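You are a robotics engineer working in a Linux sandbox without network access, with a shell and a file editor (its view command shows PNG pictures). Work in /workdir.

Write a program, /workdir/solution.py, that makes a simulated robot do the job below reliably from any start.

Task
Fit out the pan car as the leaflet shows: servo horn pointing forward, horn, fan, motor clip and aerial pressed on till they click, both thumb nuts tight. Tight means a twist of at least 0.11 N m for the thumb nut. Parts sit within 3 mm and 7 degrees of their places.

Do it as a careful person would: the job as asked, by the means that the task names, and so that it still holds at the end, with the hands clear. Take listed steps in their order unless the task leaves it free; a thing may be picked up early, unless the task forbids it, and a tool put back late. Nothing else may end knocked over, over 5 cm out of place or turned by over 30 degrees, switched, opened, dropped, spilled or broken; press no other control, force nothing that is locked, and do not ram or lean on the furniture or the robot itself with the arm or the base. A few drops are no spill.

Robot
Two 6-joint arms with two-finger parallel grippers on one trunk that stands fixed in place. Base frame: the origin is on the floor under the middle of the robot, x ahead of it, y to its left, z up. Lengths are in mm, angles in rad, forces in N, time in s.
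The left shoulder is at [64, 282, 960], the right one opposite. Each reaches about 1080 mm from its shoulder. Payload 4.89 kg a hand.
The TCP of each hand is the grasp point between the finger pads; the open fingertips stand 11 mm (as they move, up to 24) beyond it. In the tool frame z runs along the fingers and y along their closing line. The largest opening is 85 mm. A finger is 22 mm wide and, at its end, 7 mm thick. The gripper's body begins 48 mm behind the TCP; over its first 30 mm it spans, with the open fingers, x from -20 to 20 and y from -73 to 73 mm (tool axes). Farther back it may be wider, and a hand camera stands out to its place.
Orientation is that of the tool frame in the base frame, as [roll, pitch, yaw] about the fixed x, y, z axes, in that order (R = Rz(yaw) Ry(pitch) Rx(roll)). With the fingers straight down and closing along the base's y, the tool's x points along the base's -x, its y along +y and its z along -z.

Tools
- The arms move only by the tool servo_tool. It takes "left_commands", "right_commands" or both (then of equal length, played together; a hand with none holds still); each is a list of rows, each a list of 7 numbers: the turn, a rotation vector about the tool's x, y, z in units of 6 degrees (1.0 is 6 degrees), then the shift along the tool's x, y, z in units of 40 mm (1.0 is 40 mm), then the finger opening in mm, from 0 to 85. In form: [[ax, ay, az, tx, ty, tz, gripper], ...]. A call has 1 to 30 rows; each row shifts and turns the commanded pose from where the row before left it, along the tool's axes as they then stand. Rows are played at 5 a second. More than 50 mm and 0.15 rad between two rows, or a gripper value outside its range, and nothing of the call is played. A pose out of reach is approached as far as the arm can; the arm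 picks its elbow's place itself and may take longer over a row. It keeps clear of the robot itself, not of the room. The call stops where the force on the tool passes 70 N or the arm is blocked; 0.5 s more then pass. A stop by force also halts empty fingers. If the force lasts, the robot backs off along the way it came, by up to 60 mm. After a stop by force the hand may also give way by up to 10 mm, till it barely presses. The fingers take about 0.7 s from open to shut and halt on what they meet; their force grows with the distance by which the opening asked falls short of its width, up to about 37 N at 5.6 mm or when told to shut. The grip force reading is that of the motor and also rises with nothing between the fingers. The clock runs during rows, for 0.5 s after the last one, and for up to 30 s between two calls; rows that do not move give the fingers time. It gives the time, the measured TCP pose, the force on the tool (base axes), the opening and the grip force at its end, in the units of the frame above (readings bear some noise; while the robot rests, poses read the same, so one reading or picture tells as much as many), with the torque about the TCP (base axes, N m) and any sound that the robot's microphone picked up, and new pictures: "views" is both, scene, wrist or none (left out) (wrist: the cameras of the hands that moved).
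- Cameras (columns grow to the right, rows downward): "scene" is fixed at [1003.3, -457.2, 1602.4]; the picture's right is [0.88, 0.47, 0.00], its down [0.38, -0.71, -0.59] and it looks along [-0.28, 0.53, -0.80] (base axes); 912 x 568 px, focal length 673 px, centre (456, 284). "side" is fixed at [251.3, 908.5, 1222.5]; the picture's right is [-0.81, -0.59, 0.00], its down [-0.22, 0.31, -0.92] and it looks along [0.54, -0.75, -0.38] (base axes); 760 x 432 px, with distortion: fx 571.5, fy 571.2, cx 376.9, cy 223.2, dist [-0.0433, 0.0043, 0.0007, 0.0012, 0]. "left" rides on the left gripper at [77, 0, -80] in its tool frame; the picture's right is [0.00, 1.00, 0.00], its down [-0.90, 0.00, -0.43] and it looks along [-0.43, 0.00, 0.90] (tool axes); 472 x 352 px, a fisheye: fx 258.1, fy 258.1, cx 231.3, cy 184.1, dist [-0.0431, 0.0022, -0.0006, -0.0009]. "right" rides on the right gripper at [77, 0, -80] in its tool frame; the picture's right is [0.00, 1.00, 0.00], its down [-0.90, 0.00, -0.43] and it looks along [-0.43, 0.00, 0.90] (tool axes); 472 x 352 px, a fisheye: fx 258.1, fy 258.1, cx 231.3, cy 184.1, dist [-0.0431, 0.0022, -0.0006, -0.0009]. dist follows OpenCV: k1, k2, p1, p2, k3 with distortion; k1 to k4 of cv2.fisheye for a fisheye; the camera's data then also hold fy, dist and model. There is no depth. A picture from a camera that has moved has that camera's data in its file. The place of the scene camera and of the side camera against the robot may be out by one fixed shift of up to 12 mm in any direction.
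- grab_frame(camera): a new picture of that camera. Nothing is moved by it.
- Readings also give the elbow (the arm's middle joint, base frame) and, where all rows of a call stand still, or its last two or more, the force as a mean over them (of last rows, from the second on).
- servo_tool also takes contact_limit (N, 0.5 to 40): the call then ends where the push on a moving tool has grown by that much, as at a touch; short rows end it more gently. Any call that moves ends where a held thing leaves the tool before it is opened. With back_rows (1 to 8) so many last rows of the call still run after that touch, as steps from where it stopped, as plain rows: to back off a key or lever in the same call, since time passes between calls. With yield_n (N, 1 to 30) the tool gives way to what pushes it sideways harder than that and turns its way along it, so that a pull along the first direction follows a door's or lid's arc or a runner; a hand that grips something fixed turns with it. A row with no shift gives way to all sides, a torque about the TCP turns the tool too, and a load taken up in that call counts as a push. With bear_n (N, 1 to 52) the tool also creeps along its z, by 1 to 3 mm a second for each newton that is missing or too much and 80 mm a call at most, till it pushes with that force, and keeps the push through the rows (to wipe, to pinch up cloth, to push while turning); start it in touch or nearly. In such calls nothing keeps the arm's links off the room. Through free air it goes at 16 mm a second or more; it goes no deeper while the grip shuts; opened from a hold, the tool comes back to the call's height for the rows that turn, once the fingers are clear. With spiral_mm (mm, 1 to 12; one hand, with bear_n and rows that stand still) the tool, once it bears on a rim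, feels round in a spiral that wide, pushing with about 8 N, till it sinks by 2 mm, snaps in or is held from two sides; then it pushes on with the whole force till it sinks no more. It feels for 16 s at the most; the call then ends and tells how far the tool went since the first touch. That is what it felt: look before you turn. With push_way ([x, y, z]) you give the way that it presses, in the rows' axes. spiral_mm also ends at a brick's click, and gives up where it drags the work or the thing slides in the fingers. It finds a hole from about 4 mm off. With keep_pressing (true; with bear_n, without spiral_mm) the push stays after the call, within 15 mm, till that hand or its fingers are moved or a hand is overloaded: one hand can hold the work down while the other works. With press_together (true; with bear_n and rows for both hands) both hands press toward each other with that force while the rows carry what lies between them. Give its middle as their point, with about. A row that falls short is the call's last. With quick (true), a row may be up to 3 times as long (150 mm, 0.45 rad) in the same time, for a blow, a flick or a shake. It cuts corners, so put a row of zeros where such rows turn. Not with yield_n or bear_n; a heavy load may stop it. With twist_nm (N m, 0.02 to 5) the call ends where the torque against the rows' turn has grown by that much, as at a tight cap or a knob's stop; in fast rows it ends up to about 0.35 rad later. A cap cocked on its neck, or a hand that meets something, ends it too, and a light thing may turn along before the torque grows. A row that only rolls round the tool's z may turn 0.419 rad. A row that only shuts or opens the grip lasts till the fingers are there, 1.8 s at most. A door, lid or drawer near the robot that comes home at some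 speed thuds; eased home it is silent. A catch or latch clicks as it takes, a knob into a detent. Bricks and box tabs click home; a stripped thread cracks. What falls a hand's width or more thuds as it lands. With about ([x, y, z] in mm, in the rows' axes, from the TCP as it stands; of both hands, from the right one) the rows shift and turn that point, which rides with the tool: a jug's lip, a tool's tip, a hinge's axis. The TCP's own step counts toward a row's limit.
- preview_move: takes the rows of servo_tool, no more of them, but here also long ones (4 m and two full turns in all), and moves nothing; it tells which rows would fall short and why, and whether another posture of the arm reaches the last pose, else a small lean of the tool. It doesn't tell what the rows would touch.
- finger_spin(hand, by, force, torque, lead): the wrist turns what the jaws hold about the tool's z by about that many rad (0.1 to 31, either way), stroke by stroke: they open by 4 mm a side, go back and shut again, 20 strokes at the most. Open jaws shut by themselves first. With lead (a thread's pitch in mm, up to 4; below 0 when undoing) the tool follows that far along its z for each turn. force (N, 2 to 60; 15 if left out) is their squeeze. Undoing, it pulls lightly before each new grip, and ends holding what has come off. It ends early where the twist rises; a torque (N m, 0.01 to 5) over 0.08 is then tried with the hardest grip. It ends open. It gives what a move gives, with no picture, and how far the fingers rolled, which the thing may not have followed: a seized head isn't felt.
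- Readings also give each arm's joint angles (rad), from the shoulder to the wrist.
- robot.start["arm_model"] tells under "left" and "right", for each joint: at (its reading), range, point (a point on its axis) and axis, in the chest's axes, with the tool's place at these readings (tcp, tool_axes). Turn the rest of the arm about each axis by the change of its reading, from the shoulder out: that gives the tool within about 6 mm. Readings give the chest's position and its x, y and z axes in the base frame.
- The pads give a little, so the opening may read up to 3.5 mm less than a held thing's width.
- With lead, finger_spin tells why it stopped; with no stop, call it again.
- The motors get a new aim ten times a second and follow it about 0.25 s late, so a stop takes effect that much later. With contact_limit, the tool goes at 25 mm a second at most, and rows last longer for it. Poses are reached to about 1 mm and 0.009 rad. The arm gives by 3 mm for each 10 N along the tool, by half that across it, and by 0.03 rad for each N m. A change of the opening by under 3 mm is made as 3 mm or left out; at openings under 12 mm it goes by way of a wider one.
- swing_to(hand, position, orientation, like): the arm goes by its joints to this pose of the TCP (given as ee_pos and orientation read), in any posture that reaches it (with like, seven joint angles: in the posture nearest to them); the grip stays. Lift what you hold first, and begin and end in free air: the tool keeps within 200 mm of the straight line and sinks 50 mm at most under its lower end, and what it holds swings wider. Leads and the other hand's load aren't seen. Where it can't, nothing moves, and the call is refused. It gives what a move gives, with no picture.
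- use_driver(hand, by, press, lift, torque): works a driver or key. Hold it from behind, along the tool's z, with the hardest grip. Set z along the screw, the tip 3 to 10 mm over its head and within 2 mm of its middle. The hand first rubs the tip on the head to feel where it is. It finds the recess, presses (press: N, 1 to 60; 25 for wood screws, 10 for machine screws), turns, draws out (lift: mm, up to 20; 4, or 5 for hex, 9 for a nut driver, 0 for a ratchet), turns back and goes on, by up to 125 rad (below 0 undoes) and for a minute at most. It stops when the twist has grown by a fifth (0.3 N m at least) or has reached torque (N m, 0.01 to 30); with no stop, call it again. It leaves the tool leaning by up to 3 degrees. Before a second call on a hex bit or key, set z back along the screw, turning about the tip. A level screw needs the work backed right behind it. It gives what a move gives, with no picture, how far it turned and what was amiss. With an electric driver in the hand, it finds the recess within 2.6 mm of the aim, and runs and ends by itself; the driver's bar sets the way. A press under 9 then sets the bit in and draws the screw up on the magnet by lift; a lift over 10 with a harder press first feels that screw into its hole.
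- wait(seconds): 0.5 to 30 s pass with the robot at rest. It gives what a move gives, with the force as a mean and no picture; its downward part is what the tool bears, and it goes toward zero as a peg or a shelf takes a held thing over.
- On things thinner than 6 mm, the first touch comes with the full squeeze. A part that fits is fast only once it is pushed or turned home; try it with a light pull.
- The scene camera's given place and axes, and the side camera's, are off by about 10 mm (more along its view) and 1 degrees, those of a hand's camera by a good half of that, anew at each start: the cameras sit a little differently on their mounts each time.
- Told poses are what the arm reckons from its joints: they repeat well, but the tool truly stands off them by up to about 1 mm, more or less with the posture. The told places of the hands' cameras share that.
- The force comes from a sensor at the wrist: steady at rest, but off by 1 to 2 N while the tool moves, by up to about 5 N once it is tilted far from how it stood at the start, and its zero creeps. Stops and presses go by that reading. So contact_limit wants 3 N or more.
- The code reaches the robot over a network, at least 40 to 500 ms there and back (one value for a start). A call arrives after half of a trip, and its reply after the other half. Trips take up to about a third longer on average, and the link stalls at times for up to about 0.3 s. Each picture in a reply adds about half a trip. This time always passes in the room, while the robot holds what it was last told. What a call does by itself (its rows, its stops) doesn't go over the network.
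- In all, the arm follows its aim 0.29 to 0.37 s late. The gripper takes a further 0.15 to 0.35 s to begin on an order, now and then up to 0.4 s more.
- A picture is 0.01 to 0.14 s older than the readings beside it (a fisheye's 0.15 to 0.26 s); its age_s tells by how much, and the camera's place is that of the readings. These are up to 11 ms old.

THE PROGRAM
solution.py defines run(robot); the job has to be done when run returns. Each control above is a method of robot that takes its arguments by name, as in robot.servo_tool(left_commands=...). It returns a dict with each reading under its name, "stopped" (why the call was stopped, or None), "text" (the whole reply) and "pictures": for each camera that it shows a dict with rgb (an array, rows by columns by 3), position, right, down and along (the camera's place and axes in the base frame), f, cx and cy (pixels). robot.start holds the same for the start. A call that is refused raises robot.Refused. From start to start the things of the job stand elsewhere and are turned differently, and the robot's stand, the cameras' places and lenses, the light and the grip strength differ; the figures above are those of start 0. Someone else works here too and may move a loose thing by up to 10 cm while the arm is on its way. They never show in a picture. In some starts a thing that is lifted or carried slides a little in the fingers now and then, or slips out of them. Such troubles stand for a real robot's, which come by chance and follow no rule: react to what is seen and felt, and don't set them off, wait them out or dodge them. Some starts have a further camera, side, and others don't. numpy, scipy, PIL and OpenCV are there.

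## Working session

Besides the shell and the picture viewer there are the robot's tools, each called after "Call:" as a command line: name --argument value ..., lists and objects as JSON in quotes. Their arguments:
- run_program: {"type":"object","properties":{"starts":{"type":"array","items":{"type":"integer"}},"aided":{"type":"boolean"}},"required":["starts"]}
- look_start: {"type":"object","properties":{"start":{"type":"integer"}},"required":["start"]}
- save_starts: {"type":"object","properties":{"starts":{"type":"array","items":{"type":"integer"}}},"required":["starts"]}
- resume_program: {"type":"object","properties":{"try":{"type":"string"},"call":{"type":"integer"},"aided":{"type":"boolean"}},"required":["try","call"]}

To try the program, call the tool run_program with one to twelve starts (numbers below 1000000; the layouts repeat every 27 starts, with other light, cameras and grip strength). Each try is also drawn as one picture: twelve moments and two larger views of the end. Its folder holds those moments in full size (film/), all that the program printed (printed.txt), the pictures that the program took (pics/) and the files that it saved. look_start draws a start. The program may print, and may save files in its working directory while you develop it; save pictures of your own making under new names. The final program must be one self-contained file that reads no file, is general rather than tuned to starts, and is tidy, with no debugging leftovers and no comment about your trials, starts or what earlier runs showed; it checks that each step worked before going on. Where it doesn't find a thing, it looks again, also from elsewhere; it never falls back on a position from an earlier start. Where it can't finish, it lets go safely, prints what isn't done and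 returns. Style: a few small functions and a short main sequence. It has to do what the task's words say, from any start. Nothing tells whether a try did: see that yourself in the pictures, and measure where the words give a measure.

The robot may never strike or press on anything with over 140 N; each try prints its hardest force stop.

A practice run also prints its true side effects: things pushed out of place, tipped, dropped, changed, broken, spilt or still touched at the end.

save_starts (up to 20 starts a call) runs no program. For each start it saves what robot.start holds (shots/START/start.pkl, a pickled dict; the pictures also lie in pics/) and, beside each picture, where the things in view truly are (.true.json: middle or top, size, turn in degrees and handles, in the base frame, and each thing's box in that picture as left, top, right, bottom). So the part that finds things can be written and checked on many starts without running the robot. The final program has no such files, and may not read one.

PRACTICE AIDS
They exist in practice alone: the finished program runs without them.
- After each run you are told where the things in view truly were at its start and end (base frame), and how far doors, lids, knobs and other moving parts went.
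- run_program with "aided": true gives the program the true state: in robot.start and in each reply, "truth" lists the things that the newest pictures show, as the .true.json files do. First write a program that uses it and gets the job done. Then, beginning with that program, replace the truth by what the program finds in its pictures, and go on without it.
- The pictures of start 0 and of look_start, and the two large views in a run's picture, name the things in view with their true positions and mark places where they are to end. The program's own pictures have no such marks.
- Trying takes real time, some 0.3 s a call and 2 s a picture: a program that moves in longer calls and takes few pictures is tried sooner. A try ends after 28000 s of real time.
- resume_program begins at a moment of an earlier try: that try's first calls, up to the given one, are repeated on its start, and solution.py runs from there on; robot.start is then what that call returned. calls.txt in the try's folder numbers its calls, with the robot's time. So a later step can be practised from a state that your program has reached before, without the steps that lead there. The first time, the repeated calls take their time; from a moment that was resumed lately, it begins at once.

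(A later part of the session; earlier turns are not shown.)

View /workdir/runs/038_start1005/film.png

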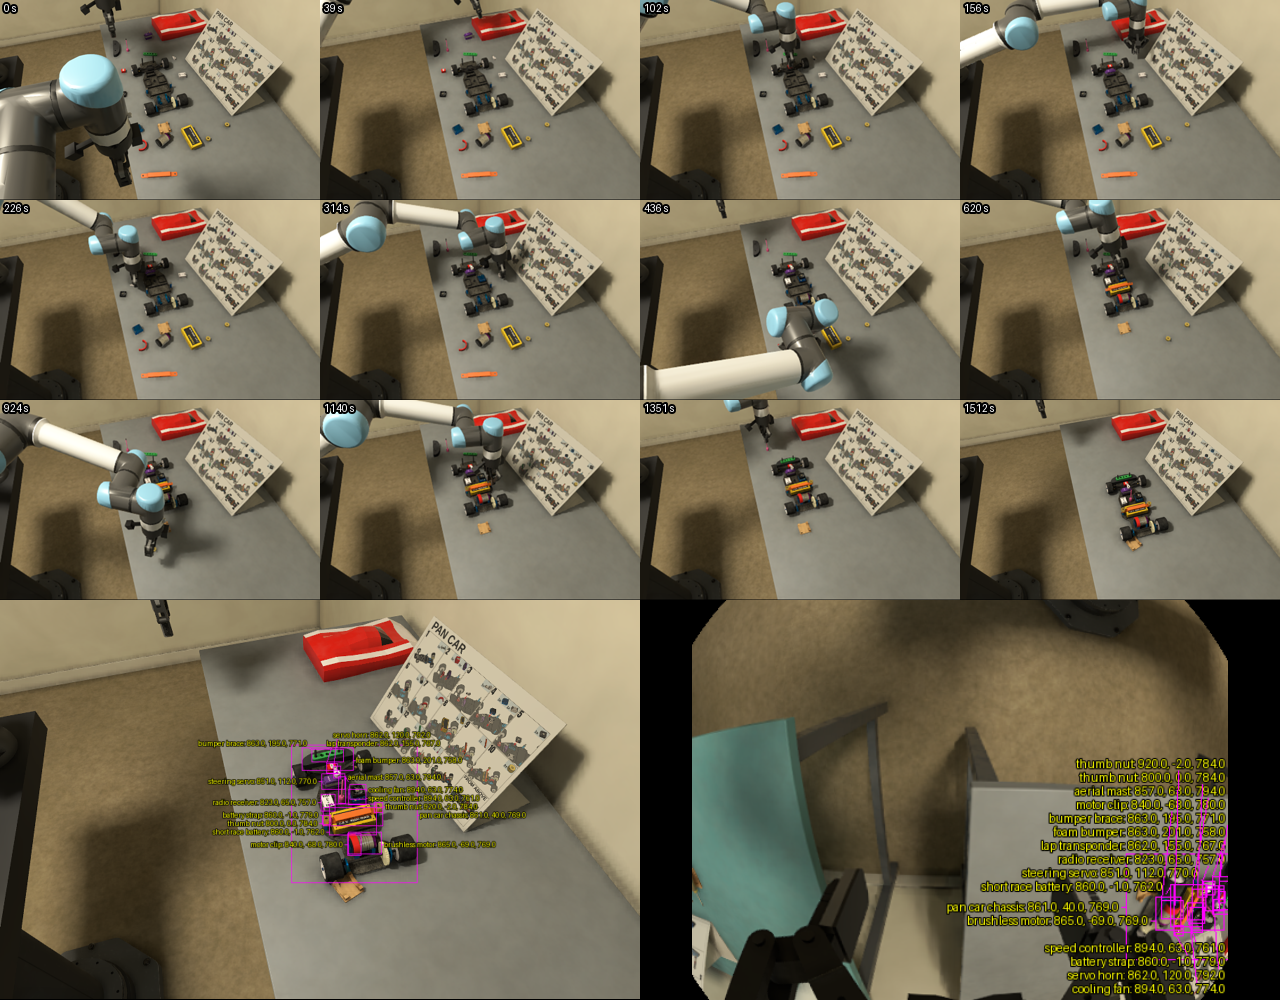

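```bash
cd /workdir && ls && wc -l src/*.py
```

```text
ba.py
bak
base0.py
build.sh
cand034.pkl
car0.pkl
chk1.pkl
chk2.pkl
crop.py
dimfit.py
drops.py
e27.py
e28.py
e29.py
e30.py
e31.py
e32.py
e33.py
e34.py
e35.py
e36.py
e37.py
e38.py
e39.py
e40.py
e41.py
e42.py
e43.py
ed.py
final.sh
fing.pkl
geo.py
hornchecks.pkl
lg.sh
lib.py
m1.py
m2.py
m3.py
m4.py
m_survey.py
models_fit.py
models_q.py
ortho.py
osheet.py
parts0_left.pkl
parts0_right.pkl
parts22.pkl
pics
resume.txt
rl.sh
runs
scn.py
seated.py
shots
slips.py
sm.sh
solution.py
src
start0
stats.py
surv.py
t1.py
t10.py
t11.py
t12.py
t13.py
t14.py
t15.py
t16.py
t17.py
t18.py
t19.py
t2.py
t20.py
t21.py
t22.py
t23.py
t24.py
t25.py
t26.py
t27.py
t28.py
t29.py
t3.py
t30.py
t31.py
t32.py
t33.py
t34.py
t35.py
t36.py
t37.py
t38.py
t39.py
t4.py
t40.py
t41.py
t42.py
t43.py
t44.py
t45.py
t46.py
t47.py
t48.py
t49.py
t5.py
t50.py
t6.py
t7.py
t8.py
t9.py
tab.py
tools_view.py
v
  161 src/a_geometry.py
  332 src/b_models.py
  107 src/c_view.py
  232 src/d_find.py
  168 src/e_hand.py
   89 src/f_bench.py
  181 src/g_plan.py
  435 src/h_work.py
   19 src/i_main.py
   66 src/z_dev.py
 1790 total
```

```bash
cd /workdir && cat src/g_plan.py src/h_work.py src/i_main.py
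```

```text
# ---------------------------------------------------------------- choosing grasps and ways

HOVER = 45


class Relief:
    """The heights of things over the table, for telling where a hand has room."""
    CORNER = np.array([400, -700], np.float32)

    def __init__(self, things):
        self.heights = np.zeros((1800, 1100), np.uint8)
        solids = [apply(T, rings).reshape(-1, 3) - (*self.CORNER, TABLE) for shape, T in things for rings, _ in shape.solids]
        for corners in sorted(solids, key=lambda corners: corners[:, 2].max()):
            outline = cv2.convexHull(np.int32(16 * corners[:, :2]))
            cv2.fillConvexPoly(self.heights, outline, min(round(corners[:, 2].max()), 255), shift=4)
        self.grown = {margin: cv2.dilate(self.heights, disc(margin)) for margin in (1, 3, 9)}

    def room(self, poses, points, margin):
        """For each pose, how far the lowest of its points stays above whatever is within margin of it."""
        x, y, z = np.moveaxis(np.float32(poses[:, :3, :3]) @ points.T + np.float32(poses[:, :3, 3:]), 1, 0)
        rows, columns = np.int32(y - self.CORNER[1] + 0.5), np.int32(x - self.CORNER[0] + 0.5)
        return (z - self.grown[margin].take(rows * self.heights.shape[1] + columns, mode='clip')).min(1) - TABLE

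    def crowds(self, shape, T):
        """Whether anything lies under or against the shape."""
        return self.room(shift(z=TABLE)[None], np.float32(apply(T, shape.points) * (1, 1, 0)), 3)[0] < 0

    def free_spots(self, low, high, radius):
        """The roomiest place near the robot in each strip of a stretch of the table."""
        (left, bottom), (right, top) = np.int32(np.subtract([low, high], self.CORNER))
        free = cv2.distanceTransform(np.uint8((self.heights == 0) & (np.arange(self.heights.shape[1]) > left)), cv2.DIST_L2, 5)
        for row in range(bottom, top - 100, 100):
            strip = np.minimum(free[row:row + 100, left:right], radius + 70) - np.arange(right - left) / 20
            y, x = np.unravel_index(strip.argmax(), strip.shape)
            if free[row + y, left + x] > radius + 8:
                yield self.CORNER + (left + x, row + y)


def effort(hand, part, T, relief, hover=HOVER, slack=10, fuss=1.0, skews=(0,)):
    """For each grasp: how hard it is to hold the part so at T (infinite if it can't be done), and the part's pose then.

    With a skew the fingers come down at an angle to the part and turn it on the table as they shut.
    """
    costs, stands = [], []
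    for twin, skew in itertools.product(part.twins(T), skews):
        centres, widths = apply(twin, [grasp.centre for grasp in part.grasps]), np.array([grasp.width for grasp in part.grasps])
        stand = np.repeat([turn(z=skew) @ twin], len(centres), axis=0)
        stand[:, :3, 3] += centres - apply(turn(z=skew), centres)
        poses = stand @ np.array([grasp.pose for grasp in part.grasps])
        able = (tilt(poses) < 62) & hand.reaches(poses) & hand.reaches(raised(poses, hover))
        able &= gape(widths, skew) + slack < 88
        cost = fuss * (tilt(poses) / 50) ** 2 + abs(hand.posture(poses)[1]) / 1000 + 3 * bool(skew) + abs(skew) / 10
        for width in set(widths[able]):
            (fingers, bulk), tried = hand_points(width, gape(width, skew) + slack), widths == width
            able[able & tried] = relief.room(poses[able & tried], fingers, 1) > 1.2
            able[able & tried] = relief.room(poses[able & tried], bulk, 3) > 3
            cost[able & tried] += 6 * (relief.room(poses[able & tried], bulk, 9) < 4)
        if skew:
            able[able] = relief.room(stand[able], np.float32(part.shape.points), 1) > -1
        costs.append(np.where(able, cost, np.inf))
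        stands.append(stand)
    return np.min(costs, 0), np.array(stands)[np.argmin(costs, 0), np.arange(len(part.grasps))]


def stopovers(hands, bench, part, relief, awkward):
    """The ways of leaving the part on a free place: the efforts and poses of putting it down, and the efforts of taking it again.

    One that can't be turned all the way may be left leaning, so that it tips over into its usual stance.
    One that rolls should lie far from the table's edge, and so that it can't roll towards it.
    """
    def efforts(T):
        return [np.array(both) for both in zip(*(effort(hand, part, T, relief, HOVER + 15, 14) for hand in hands))]

    def distance(spot):
        return np.linalg.norm(spot - part.middle()[:2])

    rests = part.rests(45 if awkward else 30, tumbled=awkward or part.pose[2, 2] < 0.5)
    radius = max(np.linalg.norm(apply(rest, part.shape.corners)[:, :2], axis=1).max() for rest in rests)
    spots = sorted((spot for margin in {-10, 60 if part.rolls else -10}
                    for spot in relief.free_spots((bench.edge + margin, -250), (860, 560), radius)), key=distance)
    for spot, rest in itertools.product(spots[:3 if awkward else None], rests):
        take, twins = efforts(shift(*spot, TABLE) @ rest)
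        risk = part.rolls * (max(bench.edge + 110 - spot[0], 0) / 50 + abs(rest[0, 0]))
        yield take + risk + distance(spot) / 3000, twins, take
        if awkward:
            put, twins = efforts(shift(*spot, TABLE + 4) @ rest)
            yield put + 3, twins, take
        if awkward and rest[2, 2] > 0.9:
            for lean in ((45, 0), (-45, 0), (0, 45), (0, -45), (0, 65), (0, -65))[::part.symmetry]:
                put, twins = efforts(shift(*spot, TABLE + 8) @ lying(part.shape, rest @ turn(*lean)))
                yield put + 12, twins, take


def plan(hands, bench, part, awkward=False):
    """The next carry: its hand, its grasp and the part's poses at both ends; None if no grasp reaches the part.

    The left hand seats every part. One that it can't take well goes by way of a free place on the table,
    and so does one that may lean on something.
    """
    relief = Relief(bench.things(but=part))
    part = replace(part, grasps=part.grasps + makeshifts(part.shape)) if awkward else part
    holds, crowded = np.array([grasp.cost for grasp in part.grasps]), relief.crowds(part.shape, part.pose)
    skews = [0] if awkward or part.is_round(part.pose) else range(-60, 61, 10)
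    takes, sources = map(np.array, zip(*(effort(hand, part, part.pose, relief, skews=skews) for hand in hands)))
    for miss in part.misses:
        tools = sources @ np.array([grasp.pose for grasp in part.grasps])
        takes += 3 * (abs(tools[..., :3, 1] @ miss[:3, 1]) * (tools[..., :3, 2] @ miss[:3, 2]) > 0.95) * part.shaken
    (direct, indirect), (seats, stops) = np.full((2, *takes.shape), np.inf), np.zeros((2, *sources.shape))
    seat = raised(bench.seat(part), 3 * (part.fastening == 'screw'))
    direct[0], seats[0] = effort(hands[0], part, seat, relief, part.entry + 12, 1, part.fuss)
    direct[0, holds > MAKESHIFT] = np.inf
    if takes.min() < np.inf and (crowded or (takes + holds + direct).min() > 1 + (holds + direct).min()):
        for put, twins, take in list(stopovers(hands, bench, part, relief, awkward)) * 3:
            through = put + 1 + (take + holds + np.minimum(direct, indirect)).min()
            stops[through < indirect] = twins[through < indirect]
            indirect = np.minimum(indirect, through)
    seated = (direct < indirect) & (not crowded)
    total, goals = takes + holds + np.where(seated, direct, indirect), np.where(seated[..., None, None], seats, stops)
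    if total.min() == np.inf:
        return None
    side, index = np.unravel_index(total.argmin(), total.shape)
    DEV.log('  plan', part.name, 'CROWDED' * int(crowded), 'AWK' * awkward, total.min(), hands[side].side, 'tilts', tilt(sources[side, index] @ part.grasps[index].pose), tilt(goals[side, index] @ part.grasps[index].pose), 'w', part.grasps[index].width, 'c', np.array(part.grasps[index].centre).round(), 'to', goals[side, index][:3, 3].round(), round(np.degrees(np.arccos(np.clip(goals[side, index][2, 2], -1, 1)))))  #D
    return hands[side], part.grasps[index], sources[side, index], goals[side, index]


def pushes(hand, part, relief, whole, way, distance):
    """The tool poses from which the shut fingers can push a part that far along the way."""
    fingers, bulk = hand_points(0, 0)
    inward = np.cross((0, 0, 1), unit(np.r_[hand.base[:2] - part.middle()[:2], 0]))
    for lean, yaw in itertools.product(range(0, 50, 10), range(0, 360, 90)):
        axes = turn(*lean * inward) @ turn(z=np.degrees(np.arctan2(way[1], way[0])) + yaw) @ DOWN @ shift(z=-fingertip(0))
        level = shift(*part.middle()[:2], TABLE + 2 - apply(axes, fingers)[:, 2].min()) @ axes
        starts = np.array([shift(*-back * way) @ level for back in range(12, 90, 3)])
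        for start in starts[whole.room(starts, fingers, 3) > 1][:1]:
            path = np.array([shift(*step * way) @ start for step in np.linspace(0, distance + 4, 8)])
            if (hand.reaches(np.r_[path, raised(path, HOVER)]).all() and relief.room(path, fingers, 1).min() > 1
                    and relief.room(path, bulk, 3).min() > 3):
                yield start


def plan_nudge(hands, bench, part):
    """A push that brings a part to where it can be grasped: its hand, the tool's first pose and the shift."""
    relief, whole, options = Relief(bench.things(but=part)), Relief(bench.things()), []
    for angle, distance in itertools.product(range(0, 360, 20), (25, 50, 80)):
        way = turn(z=angle)[:3, 0]
        path = np.array([shift(*step * way) @ part.pose for step in np.linspace(8, distance, 8)])
        if relief.room(path, np.float32(part.shape.points), 1).min() > -1 and path[-1][0, 3] > bench.edge + 20:
            ease = min(effort(hand, part, path[-1], relief, slack=22, skews=(-20, 0, 20))[0].min() for hand in hands)
            options += [(ease + distance / 50 + tilt(start) / 30, hand, start, distance * way)
                        for hand in hands if ease < np.inf for start in pushes(hand, part, relief, whole, way, distance)]
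    if not options:
        raise Trouble('no grasp reaches it')
    DEV.log('  nudge', len(options), min(options, key=first)[0], min(options, key=first)[3], tilt(min(options, key=first)[2]))  #D
    return min(options, key=first)[1:]


def nearer(hand, bench, part):
    """The closest place to which the car can slide so that the hand stands upright over the part's seat."""
    loose = Relief(bench.bystanders + [(other.shape, other.pose) for other in bench.parts if not other.fitted])
    outline = np.float32(bench.chassis.points * (1, 1, 0))
    for distance, angle in itertools.product(range(0, 140, 5), sorted(range(-80, 81, 10), key=abs)):
        step = apply(turn(z=angle), np.r_[distance * unit(hand.base[:2] - bench.seat(part)[:2, 3]), 0])
        if hand.posture(shift(*step) @ raised(bench.seat(part), 60) @ DOWN)[0] < STRETCH - 5 * bool(distance):
            path = np.array([shift(*share * step) @ bench.car for share in np.linspace(0, 1, 12)])
            if not distance or loose.room(path[1:], outline, 9).min() > -3:
                return path[-1]
    raise Trouble('there is no room to bring the car within reach')


def route(hand, bench, goal):
    """The poses over the hand and over the goal between which it passes, with its load, above all things."""
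    relief, (fingers, bulk) = Relief(bench.things(but=hand.load)), hand_points(0, 85)
    load = apply(hand.hold, hand.load.shape.points[::4]) if hand.load else fingers[:0]
    points, ends = np.float32(np.r_[fingers[::3], bulk, load]), (hand.pose, goal)
    for level in np.arange(min(T[2, 3] for T in ends), 1150, 15):
        start, end = (hand.drawn_in(raised(T, max(level - T[2, 3], 0))) for T in ends)
        steps = np.array([start] + hand.way(start, end))
        if relief.room(np.r_[steps, (steps[1:] + steps[:-1]) / 2], points, 9).min() > 12:
            break
    return start, end

# ---------------------------------------------------------------- looking

FOUND = 0.3


def travel(hand, bench, goal, opening=None, look=False):
    """Goes to the goal over whatever is in between; the fingers change their opening once they are clear."""
    start, end = route(hand, bench, goal)
    if opening not in (None, hand.opening):
        hand.move(start)
        hand.opening = opening
    hand.move(start, end, goal, look=look)


def look_from(hand, bench, goal):
    """The view from the goal, or from as far above it as the wide open fingers need."""
    relief, points = Relief(bench.things()), np.concatenate(hand_points(0, 85))
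    while relief.room(hand.drawn_in(goal)[None], points, 9)[0] < 4:
        goal = raised(goal, 5)
    travel(hand, bench, hand.drawn_in(goal), 85, look=True)
    return hand.view()


def look_down(hand, bench, place, aside=0, reach=150):
    """The view of the table within reach of a place."""
    return look_from(hand, bench, shift(place[0] + 50 - reach / 3, place[1] + aside, TABLE + 10 + reach) @ turn(y=5) @ DOWN)


def rise(hand, level):
    hand.move(hand.drawn_in(raised(hand.pose, max(level - hand.pose[2, 3], 0))))


def park(hand):
    rise(hand, 920)
    hand.move(shift(560, 520 * hand.sign, 1000) @ DOWN)


def survey(hands, bench):
    """Looks over the whole table with both hand cameras and finds the car and the loose parts."""
    views = []
    for hand, lanes in zip(hands[::-1], ((-260, -60), (120, 320, 520, 700))):
        park(hands[hand.sign > 0])
        rise(hand, 920)
        seen, hand.opening = [], 85
        for T in ([shift(760, y, 950) @ turn(y=5) for y in lanes] + [shift(930, y, 930) @ turn(y=-15) for y in lanes[::-1]]):
            hand.move(T @ DOWN, look=True)
            seen.append(hand.view())
        if not hand.calibrated:
            hand.calibrate(seen)
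        views += seen
        [DEV.keep('survey', v) for v in seen]  #D
    coarse, fine = Chart(views, (590, -420), (1240, 860), 4), Chart(views, (590, -420), (1200, 800), 2)
    bench.find_bystanders(coarse)
    bench.find_car(coarse)
    for part in sorted(bench.parts, key=lambda part: (part.name == 'foam bumper', -np.ptp(part.shape.corners))):
        if not part.fitted and bench.find_part(fine, part) < FOUND and part.blanks and not part.shaken:
            part.shaken = True
            bench.find_part(fine, part)
    bench.edge = bench.edge or min(part.middle()[0] for part in bench.parts)


def look_round(hands, bench, part, place, reach):
    """Looks from two sides for a part within reach of a place, and for its neighbours; returns how clearly it shows."""
    hand = min(hands, key=lambda hand: np.linalg.norm(hand.base[:2] - place) + 60 * (hand.sign < 0))
    park(hands[hand.sign > 0])
    views = [look_down(hand, bench, place, aside * hand.sign, reach) for aside in (-40, 20 + reach / 4)]
    stretch = place - reach, place + reach, 0.8 + reach / 190
    DEV.scene('lost' if reach > 100 else 'close', views, hand, bench, part, place)  #D
    if np.linalg.norm(place - bench.seat(part)[:2, 3]) < 40:
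        with suppress(Trouble):
            measure_seated(bench, part, views)
            return 1
    for view in views:
        expect(view, bench.things(but=part))
< truncated lines 257-319 >
...w the part in its seat, by its edges and its colours; the horn may point any way."""
    def sighting(T):
        pose, met = fit(part.shape, T, views, (1.5, 1.5, 1.5, 3, 3, 5) if part.loose else (1.5, 1.5, 0.5, 1, 1, 3), others=others)
        return Sighting(pose, np.sqrt(met * np.mean([agreement(view, part.shape, pose) for view in views])))

    measure_car(bench, views, (1.5, 1.5, 0.5, 0.1, 0.1, 0.5))
    others, seat = bench.things(but=part), raised(bench.car @ bench.twin(part, part.pose), part.loose * part.proud / 2)
    for view in views:
        expect(view, others)
    yaws = range(-36, 37, 12) if part.fastening == 'poke' else [0]
    best = max((sighting(seat @ turn(z=yaw)) for yaw in yaws), key=lambda sighting: sighting.score)
    DEV.log('  CHECK', part.name, best.score, DEV.rv(inverse(bench.car @ bench.twin(part, part.pose)) @ best.pose), 'loose' * part.loose)  #D
    DEV.show('check', views[0], [(part.shape, best.pose)] + bench.things(but=part)[3:], apply(best.pose, part.shape.middle), 15 + np.ptp(part.shape.corners) / 2)  #D
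    if best.score < 0.34:
        part.fall(seat)
    else:
        part.pose = best.pose
    if not bench.holds(part):
        raise Trouble('it does not show in its seat')


# ---------------------------------------------------------------- handling

def lower(hand, goal, opening):
    """Brings the open fingers straight down to the goal."""
    hand.set_opening(opening)
    hand.move(raised(goal, HOVER - 5), raised(goal, 20))
    if hand.move(goal, contact_limit=8):
        raise Trouble('the fingers met something')


def grip(hand, grasp, rough=False):
    hand.grasp = grasp
    hand.set_opening(0)
    hand.move(look=True)
    less, more = (28, 9) if rough else (5.5, 2.5)
    if not max(grasp.width - less, 0.6) < hand.width() < grasp.width + more:
        raise Trouble('the fingers did not shut on it')


def release(hand, margin, back, up):
    hand.load = None
    hand.set_opening(max(hand.grasp.width + margin, 12))
    clear = hand.pose @ shift(z=-back)
    hand.move(clear, hand.drawn_in(raised(clear, up)))


def swivel(hand, part, grasp, T, skew):
    """Turns a part on the table some way towards T: a long one with the open fingers astride it, a short one pinched."""
    opening, pivot, long = gape(grasp.width, skew) + 6, shift(*apply(T, grasp.centre)), np.ptp(part.shape.corners) > 60
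    lower(hand, T @ grasp.pose @ shift(z=long * (fingertip(grasp.width) - fingertip(opening))), opening)
    hand.set_opening(long * opening)
    hand.move(rest=2)
    if hand.width() > grasp.width + 2.5:
        turns = [pivot @ turn(z=angle * np.sign(skew)) @ inverse(pivot) for angle in range(3, 34, 3)]
        hand.play([step @ hand.pose for step in turns], contact_limit=8)
        T = turns[-2] @ part.pose
    hand.set_opening(opening)
    hand.move(hand.drawn_in(raised(hand.pose, HOVER)))
    part.pose = T


def sight(hand, bench, part, goal):
    """Goes above the goal and looks at the part; returns how it has moved from where it was thought to be."""
    expected, middle, points = part.pose, part.middle(), apply(part.pose, part.shape.points)
    view = look_from(hand, bench, raised(goal, HOVER))
    if view.sees(points, bench.things(but=part)).sum() < max(0.7 * view.sees(points).sum(), 0.3 * len(points)):
        DEV.log('  hidden', view.sees(points, bench.things(but=part)).sum() / len(points))  #D
        view = look_down(hand, bench, middle)
        look_from(hand, bench, raised(goal, HOVER))
    DEV.scene('near', [view], hand, bench, part, middle)  #D
    if part.shaken:
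        expect(view, bench.things(but=part))
    score = bench.find_part(Chart([view], middle[:2] - 90, middle[:2] + 90, 1.2), part)
    seen = min(part.twins(part.pose), key=lambda twin: gap(twin, expected)[1])
    DEV.log('  seen', score, DEV.rv(inverse(expected) @ seen), DEV.error(hand, seen, part))  #D
    DEV.show('seen', view, [(part.shape, seen)], middle, 12 + np.ptp(part.shape.corners) / 2)  #D
    if score < FOUND:
        part.pose = expected
        raise Trouble('it is not where it was')
    part.pose = frame(seen[:3, 3], expected[:3, :3]) if part.is_round(seen) and gap(seen, expected)[1] < 90 else seen
    return part.pose @ inverse(expected)


def pick(hand, bench, part, grasp, T, rough):
    """Takes the part, which will stand as T has it once the fingers are shut; returns False if a new plan is needed.

    A rough pick takes it however it comes between the fingers, and lifts it warily.
    """
    skew = min((heading(T @ inverse(twin)) for twin in part.twins(part.pose) if twin[2, :3] @ T[2, :3] > 0.99), key=abs)
    planned, T = T, sight(hand, bench, part, T @ grasp.pose) @ T
    if gap(planned, T)[0] > 8 or gap(planned, T)[1] > 8 or hand.posture(raised(T @ grasp.pose, 20))[0] > STRETCH + 1:
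        return False
    if abs(skew) > 25:
        return swivel(hand, part, grasp, T, skew)
    part.misses.append(T @ grasp.pose)
    lower(hand, T @ grasp.pose, gape(grasp.width, skew) + 10)
    grip(hand, grasp, rough or part.soft)
    view, play = hand.view(), 1 + abs(skew) / 10
    view.blockers += bench.things(but=part)
    hand.load, hand.hold, part.pose, part.fast = part, inverse(hand.pose) @ T, T, False
    hand.held_shape = part.squashed(hand.width()) if part.soft else part.shape
    with suppress(Trouble):
        measure_hold(hand, view, (play, 0.3, 0.01, 0.01, 0.01, 2 * play + grasp.roll))
    above = hand.drawn_in(raised(hand.pose, HOVER))
    if rough and hand.move(raised(hand.pose, 15), contact_limit=8):
        hand.load = None
        raise Trouble('it is caught on something')
    hand.move(above)
    part.misses.pop()
    return True


def nudge(hands, bench, part):
    """Pushes a part that no grasp reaches over the table, with the shut fingertips."""
    hand, start, step = plan_nudge(hands, bench, part)
    park(hands[hand.sign > 0])
    moved = sight(hand, bench, part, raised(start, 20))
    if gap(moved @ start, start)[0] < 4:
        lower(hand, start, 0)
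        hand.move(shift(*step + 4 * unit(step)) @ start, contact_limit=10)
        part.pose = shift(*(hand.pose - start)[:2, 3]) @ part.pose
        hand.move(raised(hand.pose, HOVER))


def set_down(hand, bench, T):
    """Lowers the load till it stands at T, and lets go."""
    goal, hand.load.pose = T @ inverse(hand.hold), T
    travel(hand, bench, raised(goal, 30))
    hand.move(raised(goal, -10), contact_limit=4)
    release(hand, 9, *((25, HOVER - 15) if abs(goal[2, 1]) > 0.3 else (0, HOVER)))


def insert(hand, bench, twin):
    """Brings the load over its seat, measures both there, and lowers it in."""
    part = hand.load
    travel(hand, bench, raised(bench.car @ twin @ inverse(hand.hold), part.entry + 18), look=True)
    view = hand.view()
    _T, _m = fit(hand.held_shape, hand.pose @ hand.hold, [view], (3, 0.1, 3, 0.2, 6, 0.3), frame(apply(hand.pose @ hand.hold, hand.grasp.centre), hand.pose[:3, :3])); DEV.log('  wide', _m, (_T - hand.pose @ hand.hold)[:3, 3] @ hand.pose[:3, :3], spin_of(inverse(hand.pose) @ _T @ inverse(hand.hold)))  #D
    if measure_hold(hand, view, (0.1, 0.001, 2.2, 0.01, 0.3, 0.1)) < 0.1:
        raise Trouble('it sits askew in the fingers')
    view.blockers.append((part.shape, hand.pose @ hand.hold))
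    measure_car(bench, [view], (2, 2, 0.5, 0.1, 0.1, 0.7))
    goal = bench.car @ twin @ inverse(hand.hold)
    hand.move(raised(goal, part.entry + 8), rest=1)
    if not hand.move(raised(goal, -9), contact_limit=5):
        raise Trouble('nothing bears it')
    DEV.log('  seated', (hand.pose - goal)[:3, 3])  #D
    if (hand.pose - goal)[2, 3] > part.proud:
        hand.bear(8, spiral_mm=3)
        DEV.log('  spiral', (hand.pose - goal)[:3, 3])  #D
    if (hand.pose - goal)[2, 3] > part.proud:
        raise Trouble('it does not go in')


def press(hand, clicks):
    """Pushes down, harder and harder, till a further click is heard; returns whether one was."""
    for force in (18, 32, 50):
        if hand.clicks == clicks:
            hand.bear(force)
    return hand.clicks > clicks


def poke(hand, bench, part):
    """Presses a part that lies loose in its seat home with the shut fingertips; returns whether it clicked."""
    top, clicks = raised(bench.seat(part), part.shape.high[2]), hand.clicks
    poses = np.array([top @ turn(z=yaw) @ turn(y=180 + lean) @ shift(8 * np.sign(lean), 0, -fingertip(0))
                      for yaw in range(0, 360, 90) for lean in range(-30, 31, 5)])
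    goal = min(poses[hand.reaches(raised(poses, 30))], key=lambda T: tilt(T) + abs(hand.posture(T)[1]) / 100)
    travel(hand, bench, raised(goal, 12), 0)
    hand.set_opening(0)
    hand.move(raised(goal, -4), contact_limit=5)
    clicked = press(hand, clicks)
    hand.move(raised(goal, 12))
    return clicked


def screw(hand, bench, part):
    """Runs the nut that sits on its stud down, by its upper end; returns whether it came tight."""
    width = part.grasps[0].width
    goal = shift(*bench.seat(part)[:3, 3]) @ shift(z=8.9 + fingertip(width)) @ DOWN
    travel(hand, bench, raised(goal, 15), width + 10)
    for _ in range(9):
        hand.set_opening(width + 10)
        hand.align(goal)
        if stopped := hand.spin(by=7.7, force=20, torque=0.15, lead=0.3):
            break
    hand.set_opening(width + 10)
    hand.align(raised(hand.pose, 12))
    return 'torque asked for' in stopped


def seat(hand, bench, T):
    """Puts the load in its seat, turned as T has it, and lets go; what clicks in the grip is pressed home first."""
    part, clicks = hand.load, hand.clicks
    twin = bench.twin(part, T)
    insert(hand, bench, twin)
    part.pose = bench.car @ twin
    part.fast = part.fastening == 'press' and press(hand, clicks)
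    release(hand, 4, 0, 12)


def fasten(hand, bench, part):
    """Looks at a part that was put in its seat; if it is still loose, fastens it and looks again."""
    views = [look_from(hand, bench, raised(hand.pose, 35))]
    if part.fastening == 'poke':
        views.append(look_down(hand, bench, part.middle(), reach=115))
    measure_seated(bench, part, views)
    if part.loose:
        part.fast = (screw if part.fastening == 'screw' else poke)(hand, bench, part)
        if not part.fast:
            raise Trouble('it does not get tight' if part.fastening == 'screw' else 'it does not click')
        measure_seated(bench, part, [look_from(hand, bench, raised(hand.pose, 35))])
    part.fitted = True


def slide_car(hand, bench, goal):
    """Takes the car by its battery and slides it over the table."""
    battery = next(part for part in bench.parts if part.name == 'battery')
    costs, stands = effort(hand, battery, bench.seat(battery), Relief(bench.things(but=battery)))
    holds, way = inverse(bench.car) @ stands @ np.array([grasp.pose for grasp in battery.grasps]), (goal - bench.car)[:3, 3]
    costs = np.where(hand.reaches(raised(goal @ holds, HOVER)), costs + [grasp.cost for grasp in battery.grasps], np.inf)
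    if costs.min() == np.inf:
        raise Trouble('no grasp reaches the car')
    grasp, hold = battery.grasps[costs.argmin()], holds[costs.argmin()]
    measure_car(bench, [look_from(hand, bench, raised(bench.car @ hold, HOVER))], (2, 2, 0.5, 0.1, 0.1, 0.7))
    lower(hand, bench.car @ hold, grasp.width + 10)
    grip(hand, grasp)
    DEV.log('  slide', way)  #D
    start = hand.pose
    try:
        hand.play([shift(*share * way) @ start for share in np.linspace(0, 1, 2 + int(np.linalg.norm(way) / 6))])
    finally:
        bench.car = shift(*(hand.pose - start)[:2, 3]) @ bench.car
        release(hand, 9, 0, HOVER)
    view = look_from(hand, bench, hand.pose)
    for spread in ((4, 4, 0.1, 0.1, 0.1, 2), (1.5, 1.5, 0.5, 0.1, 0.1, 0.7)):
        measure_car(bench, [view], spread)


def place_car(hands, bench, part):
    """Draws the car near for a nut that is out of reach, and puts it back afterwards."""
    goal = nearer(hands[0], bench, part) if part.fastening == 'screw' else bench.home
    if goal is not None and gap(goal, bench.car)[0] > (1 if part.fastening == 'screw' else 20):
        bench.home = bench.car if bench.home is None else bench.home
        park(hands[1])
        slide_car(hands[0], bench, goal)


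def let_go(hands, bench):
    """Puts what the hands hold back where it was taken, and lifts them clear."""
    for hand in hands:
        with suppress(Trouble):
            if not hand.load and hand.width() > hand.opening + 1:
                hand.set_opening(max(hand.width(), hand.grasp.width if hand.grasp else 0) + 8)
            rise(hand, TABLE + 110)
            if hand.load:
                set_down(hand, bench, hand.load.pose)
        hand.load = None


def carry(hands, bench, part):
    """Takes the part to its seat, or to a better place on the table."""
    if not (planned := plan(hands, bench, part) or part.shaken and plan(hands, bench, part, awkward=True)):
        return nudge(hands, bench, part)
    hand, grasp, source, goal = planned
    park(hands[hand.sign > 0])
    to_seat = gap(goal, bench.seat(part))[0] < 15
    if not pick(hand, bench, part, grasp, source, rough=part.shaken and not to_seat):
        return
    if to_seat:
        return seat(hand, bench, goal)
    set_down(hand, bench, goal)
    if part.shaken and not find_near(hands, bench, part, part.middle()[:2], [75]):
        raise Trouble('it did not stay where it was put')


def fit_part(hands, bench, part):
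    """Brings the part to its seat and fastens it; after a mishap it finds the part again and goes on from there."""
    lost = False
    for _ in range(24):
        try:
            if lost:
                let_go(hands, bench)
                find_again(hands, bench, part)
                lost = False
            if bench.holds(part):
                return fasten(hands[0], bench, part)
            if part.fast and gap(part.pose, bench.seat(part))[0] < 8:
                break
            place_car(hands, bench, part)
            carry(hands, bench, part)
        except Trouble as trouble:
            print(f'{part.name}: {trouble}')
            DEV.log('  TROUBLE', part.name, trouble); DEV.troubles += 1  #D
            if DEV.troubles > DEV.most: raise  #D
            lost, part.shaken = True, part.shaken or len(part.misses) > 1
    raise Trouble(f'the {part.name} could not be fitted')


def run(robot):
    hands, bench = [Hand(robot, 'left'), Hand(robot, 'right')], Bench()
    try:
        survey(hands, bench)
        for part in bench.parts:
            DEV.log('==', part.name); DEV.state(hands, bench)  #D
            fit_part(hands, bench, part)
    except Trouble as trouble:
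        print(f'Giving up: {trouble}.')
    finally:
        DEV.log('== END'); DEV.dump()  #D
        let_go(hands, bench)
        for hand in hands:
            with suppress(Trouble):
                park(hand)
    missing = [part.name for part in bench.parts if not part.fitted]
    print(f'Not done: {", ".join(missing)}.' if missing else 'The car is fitted out.')
```

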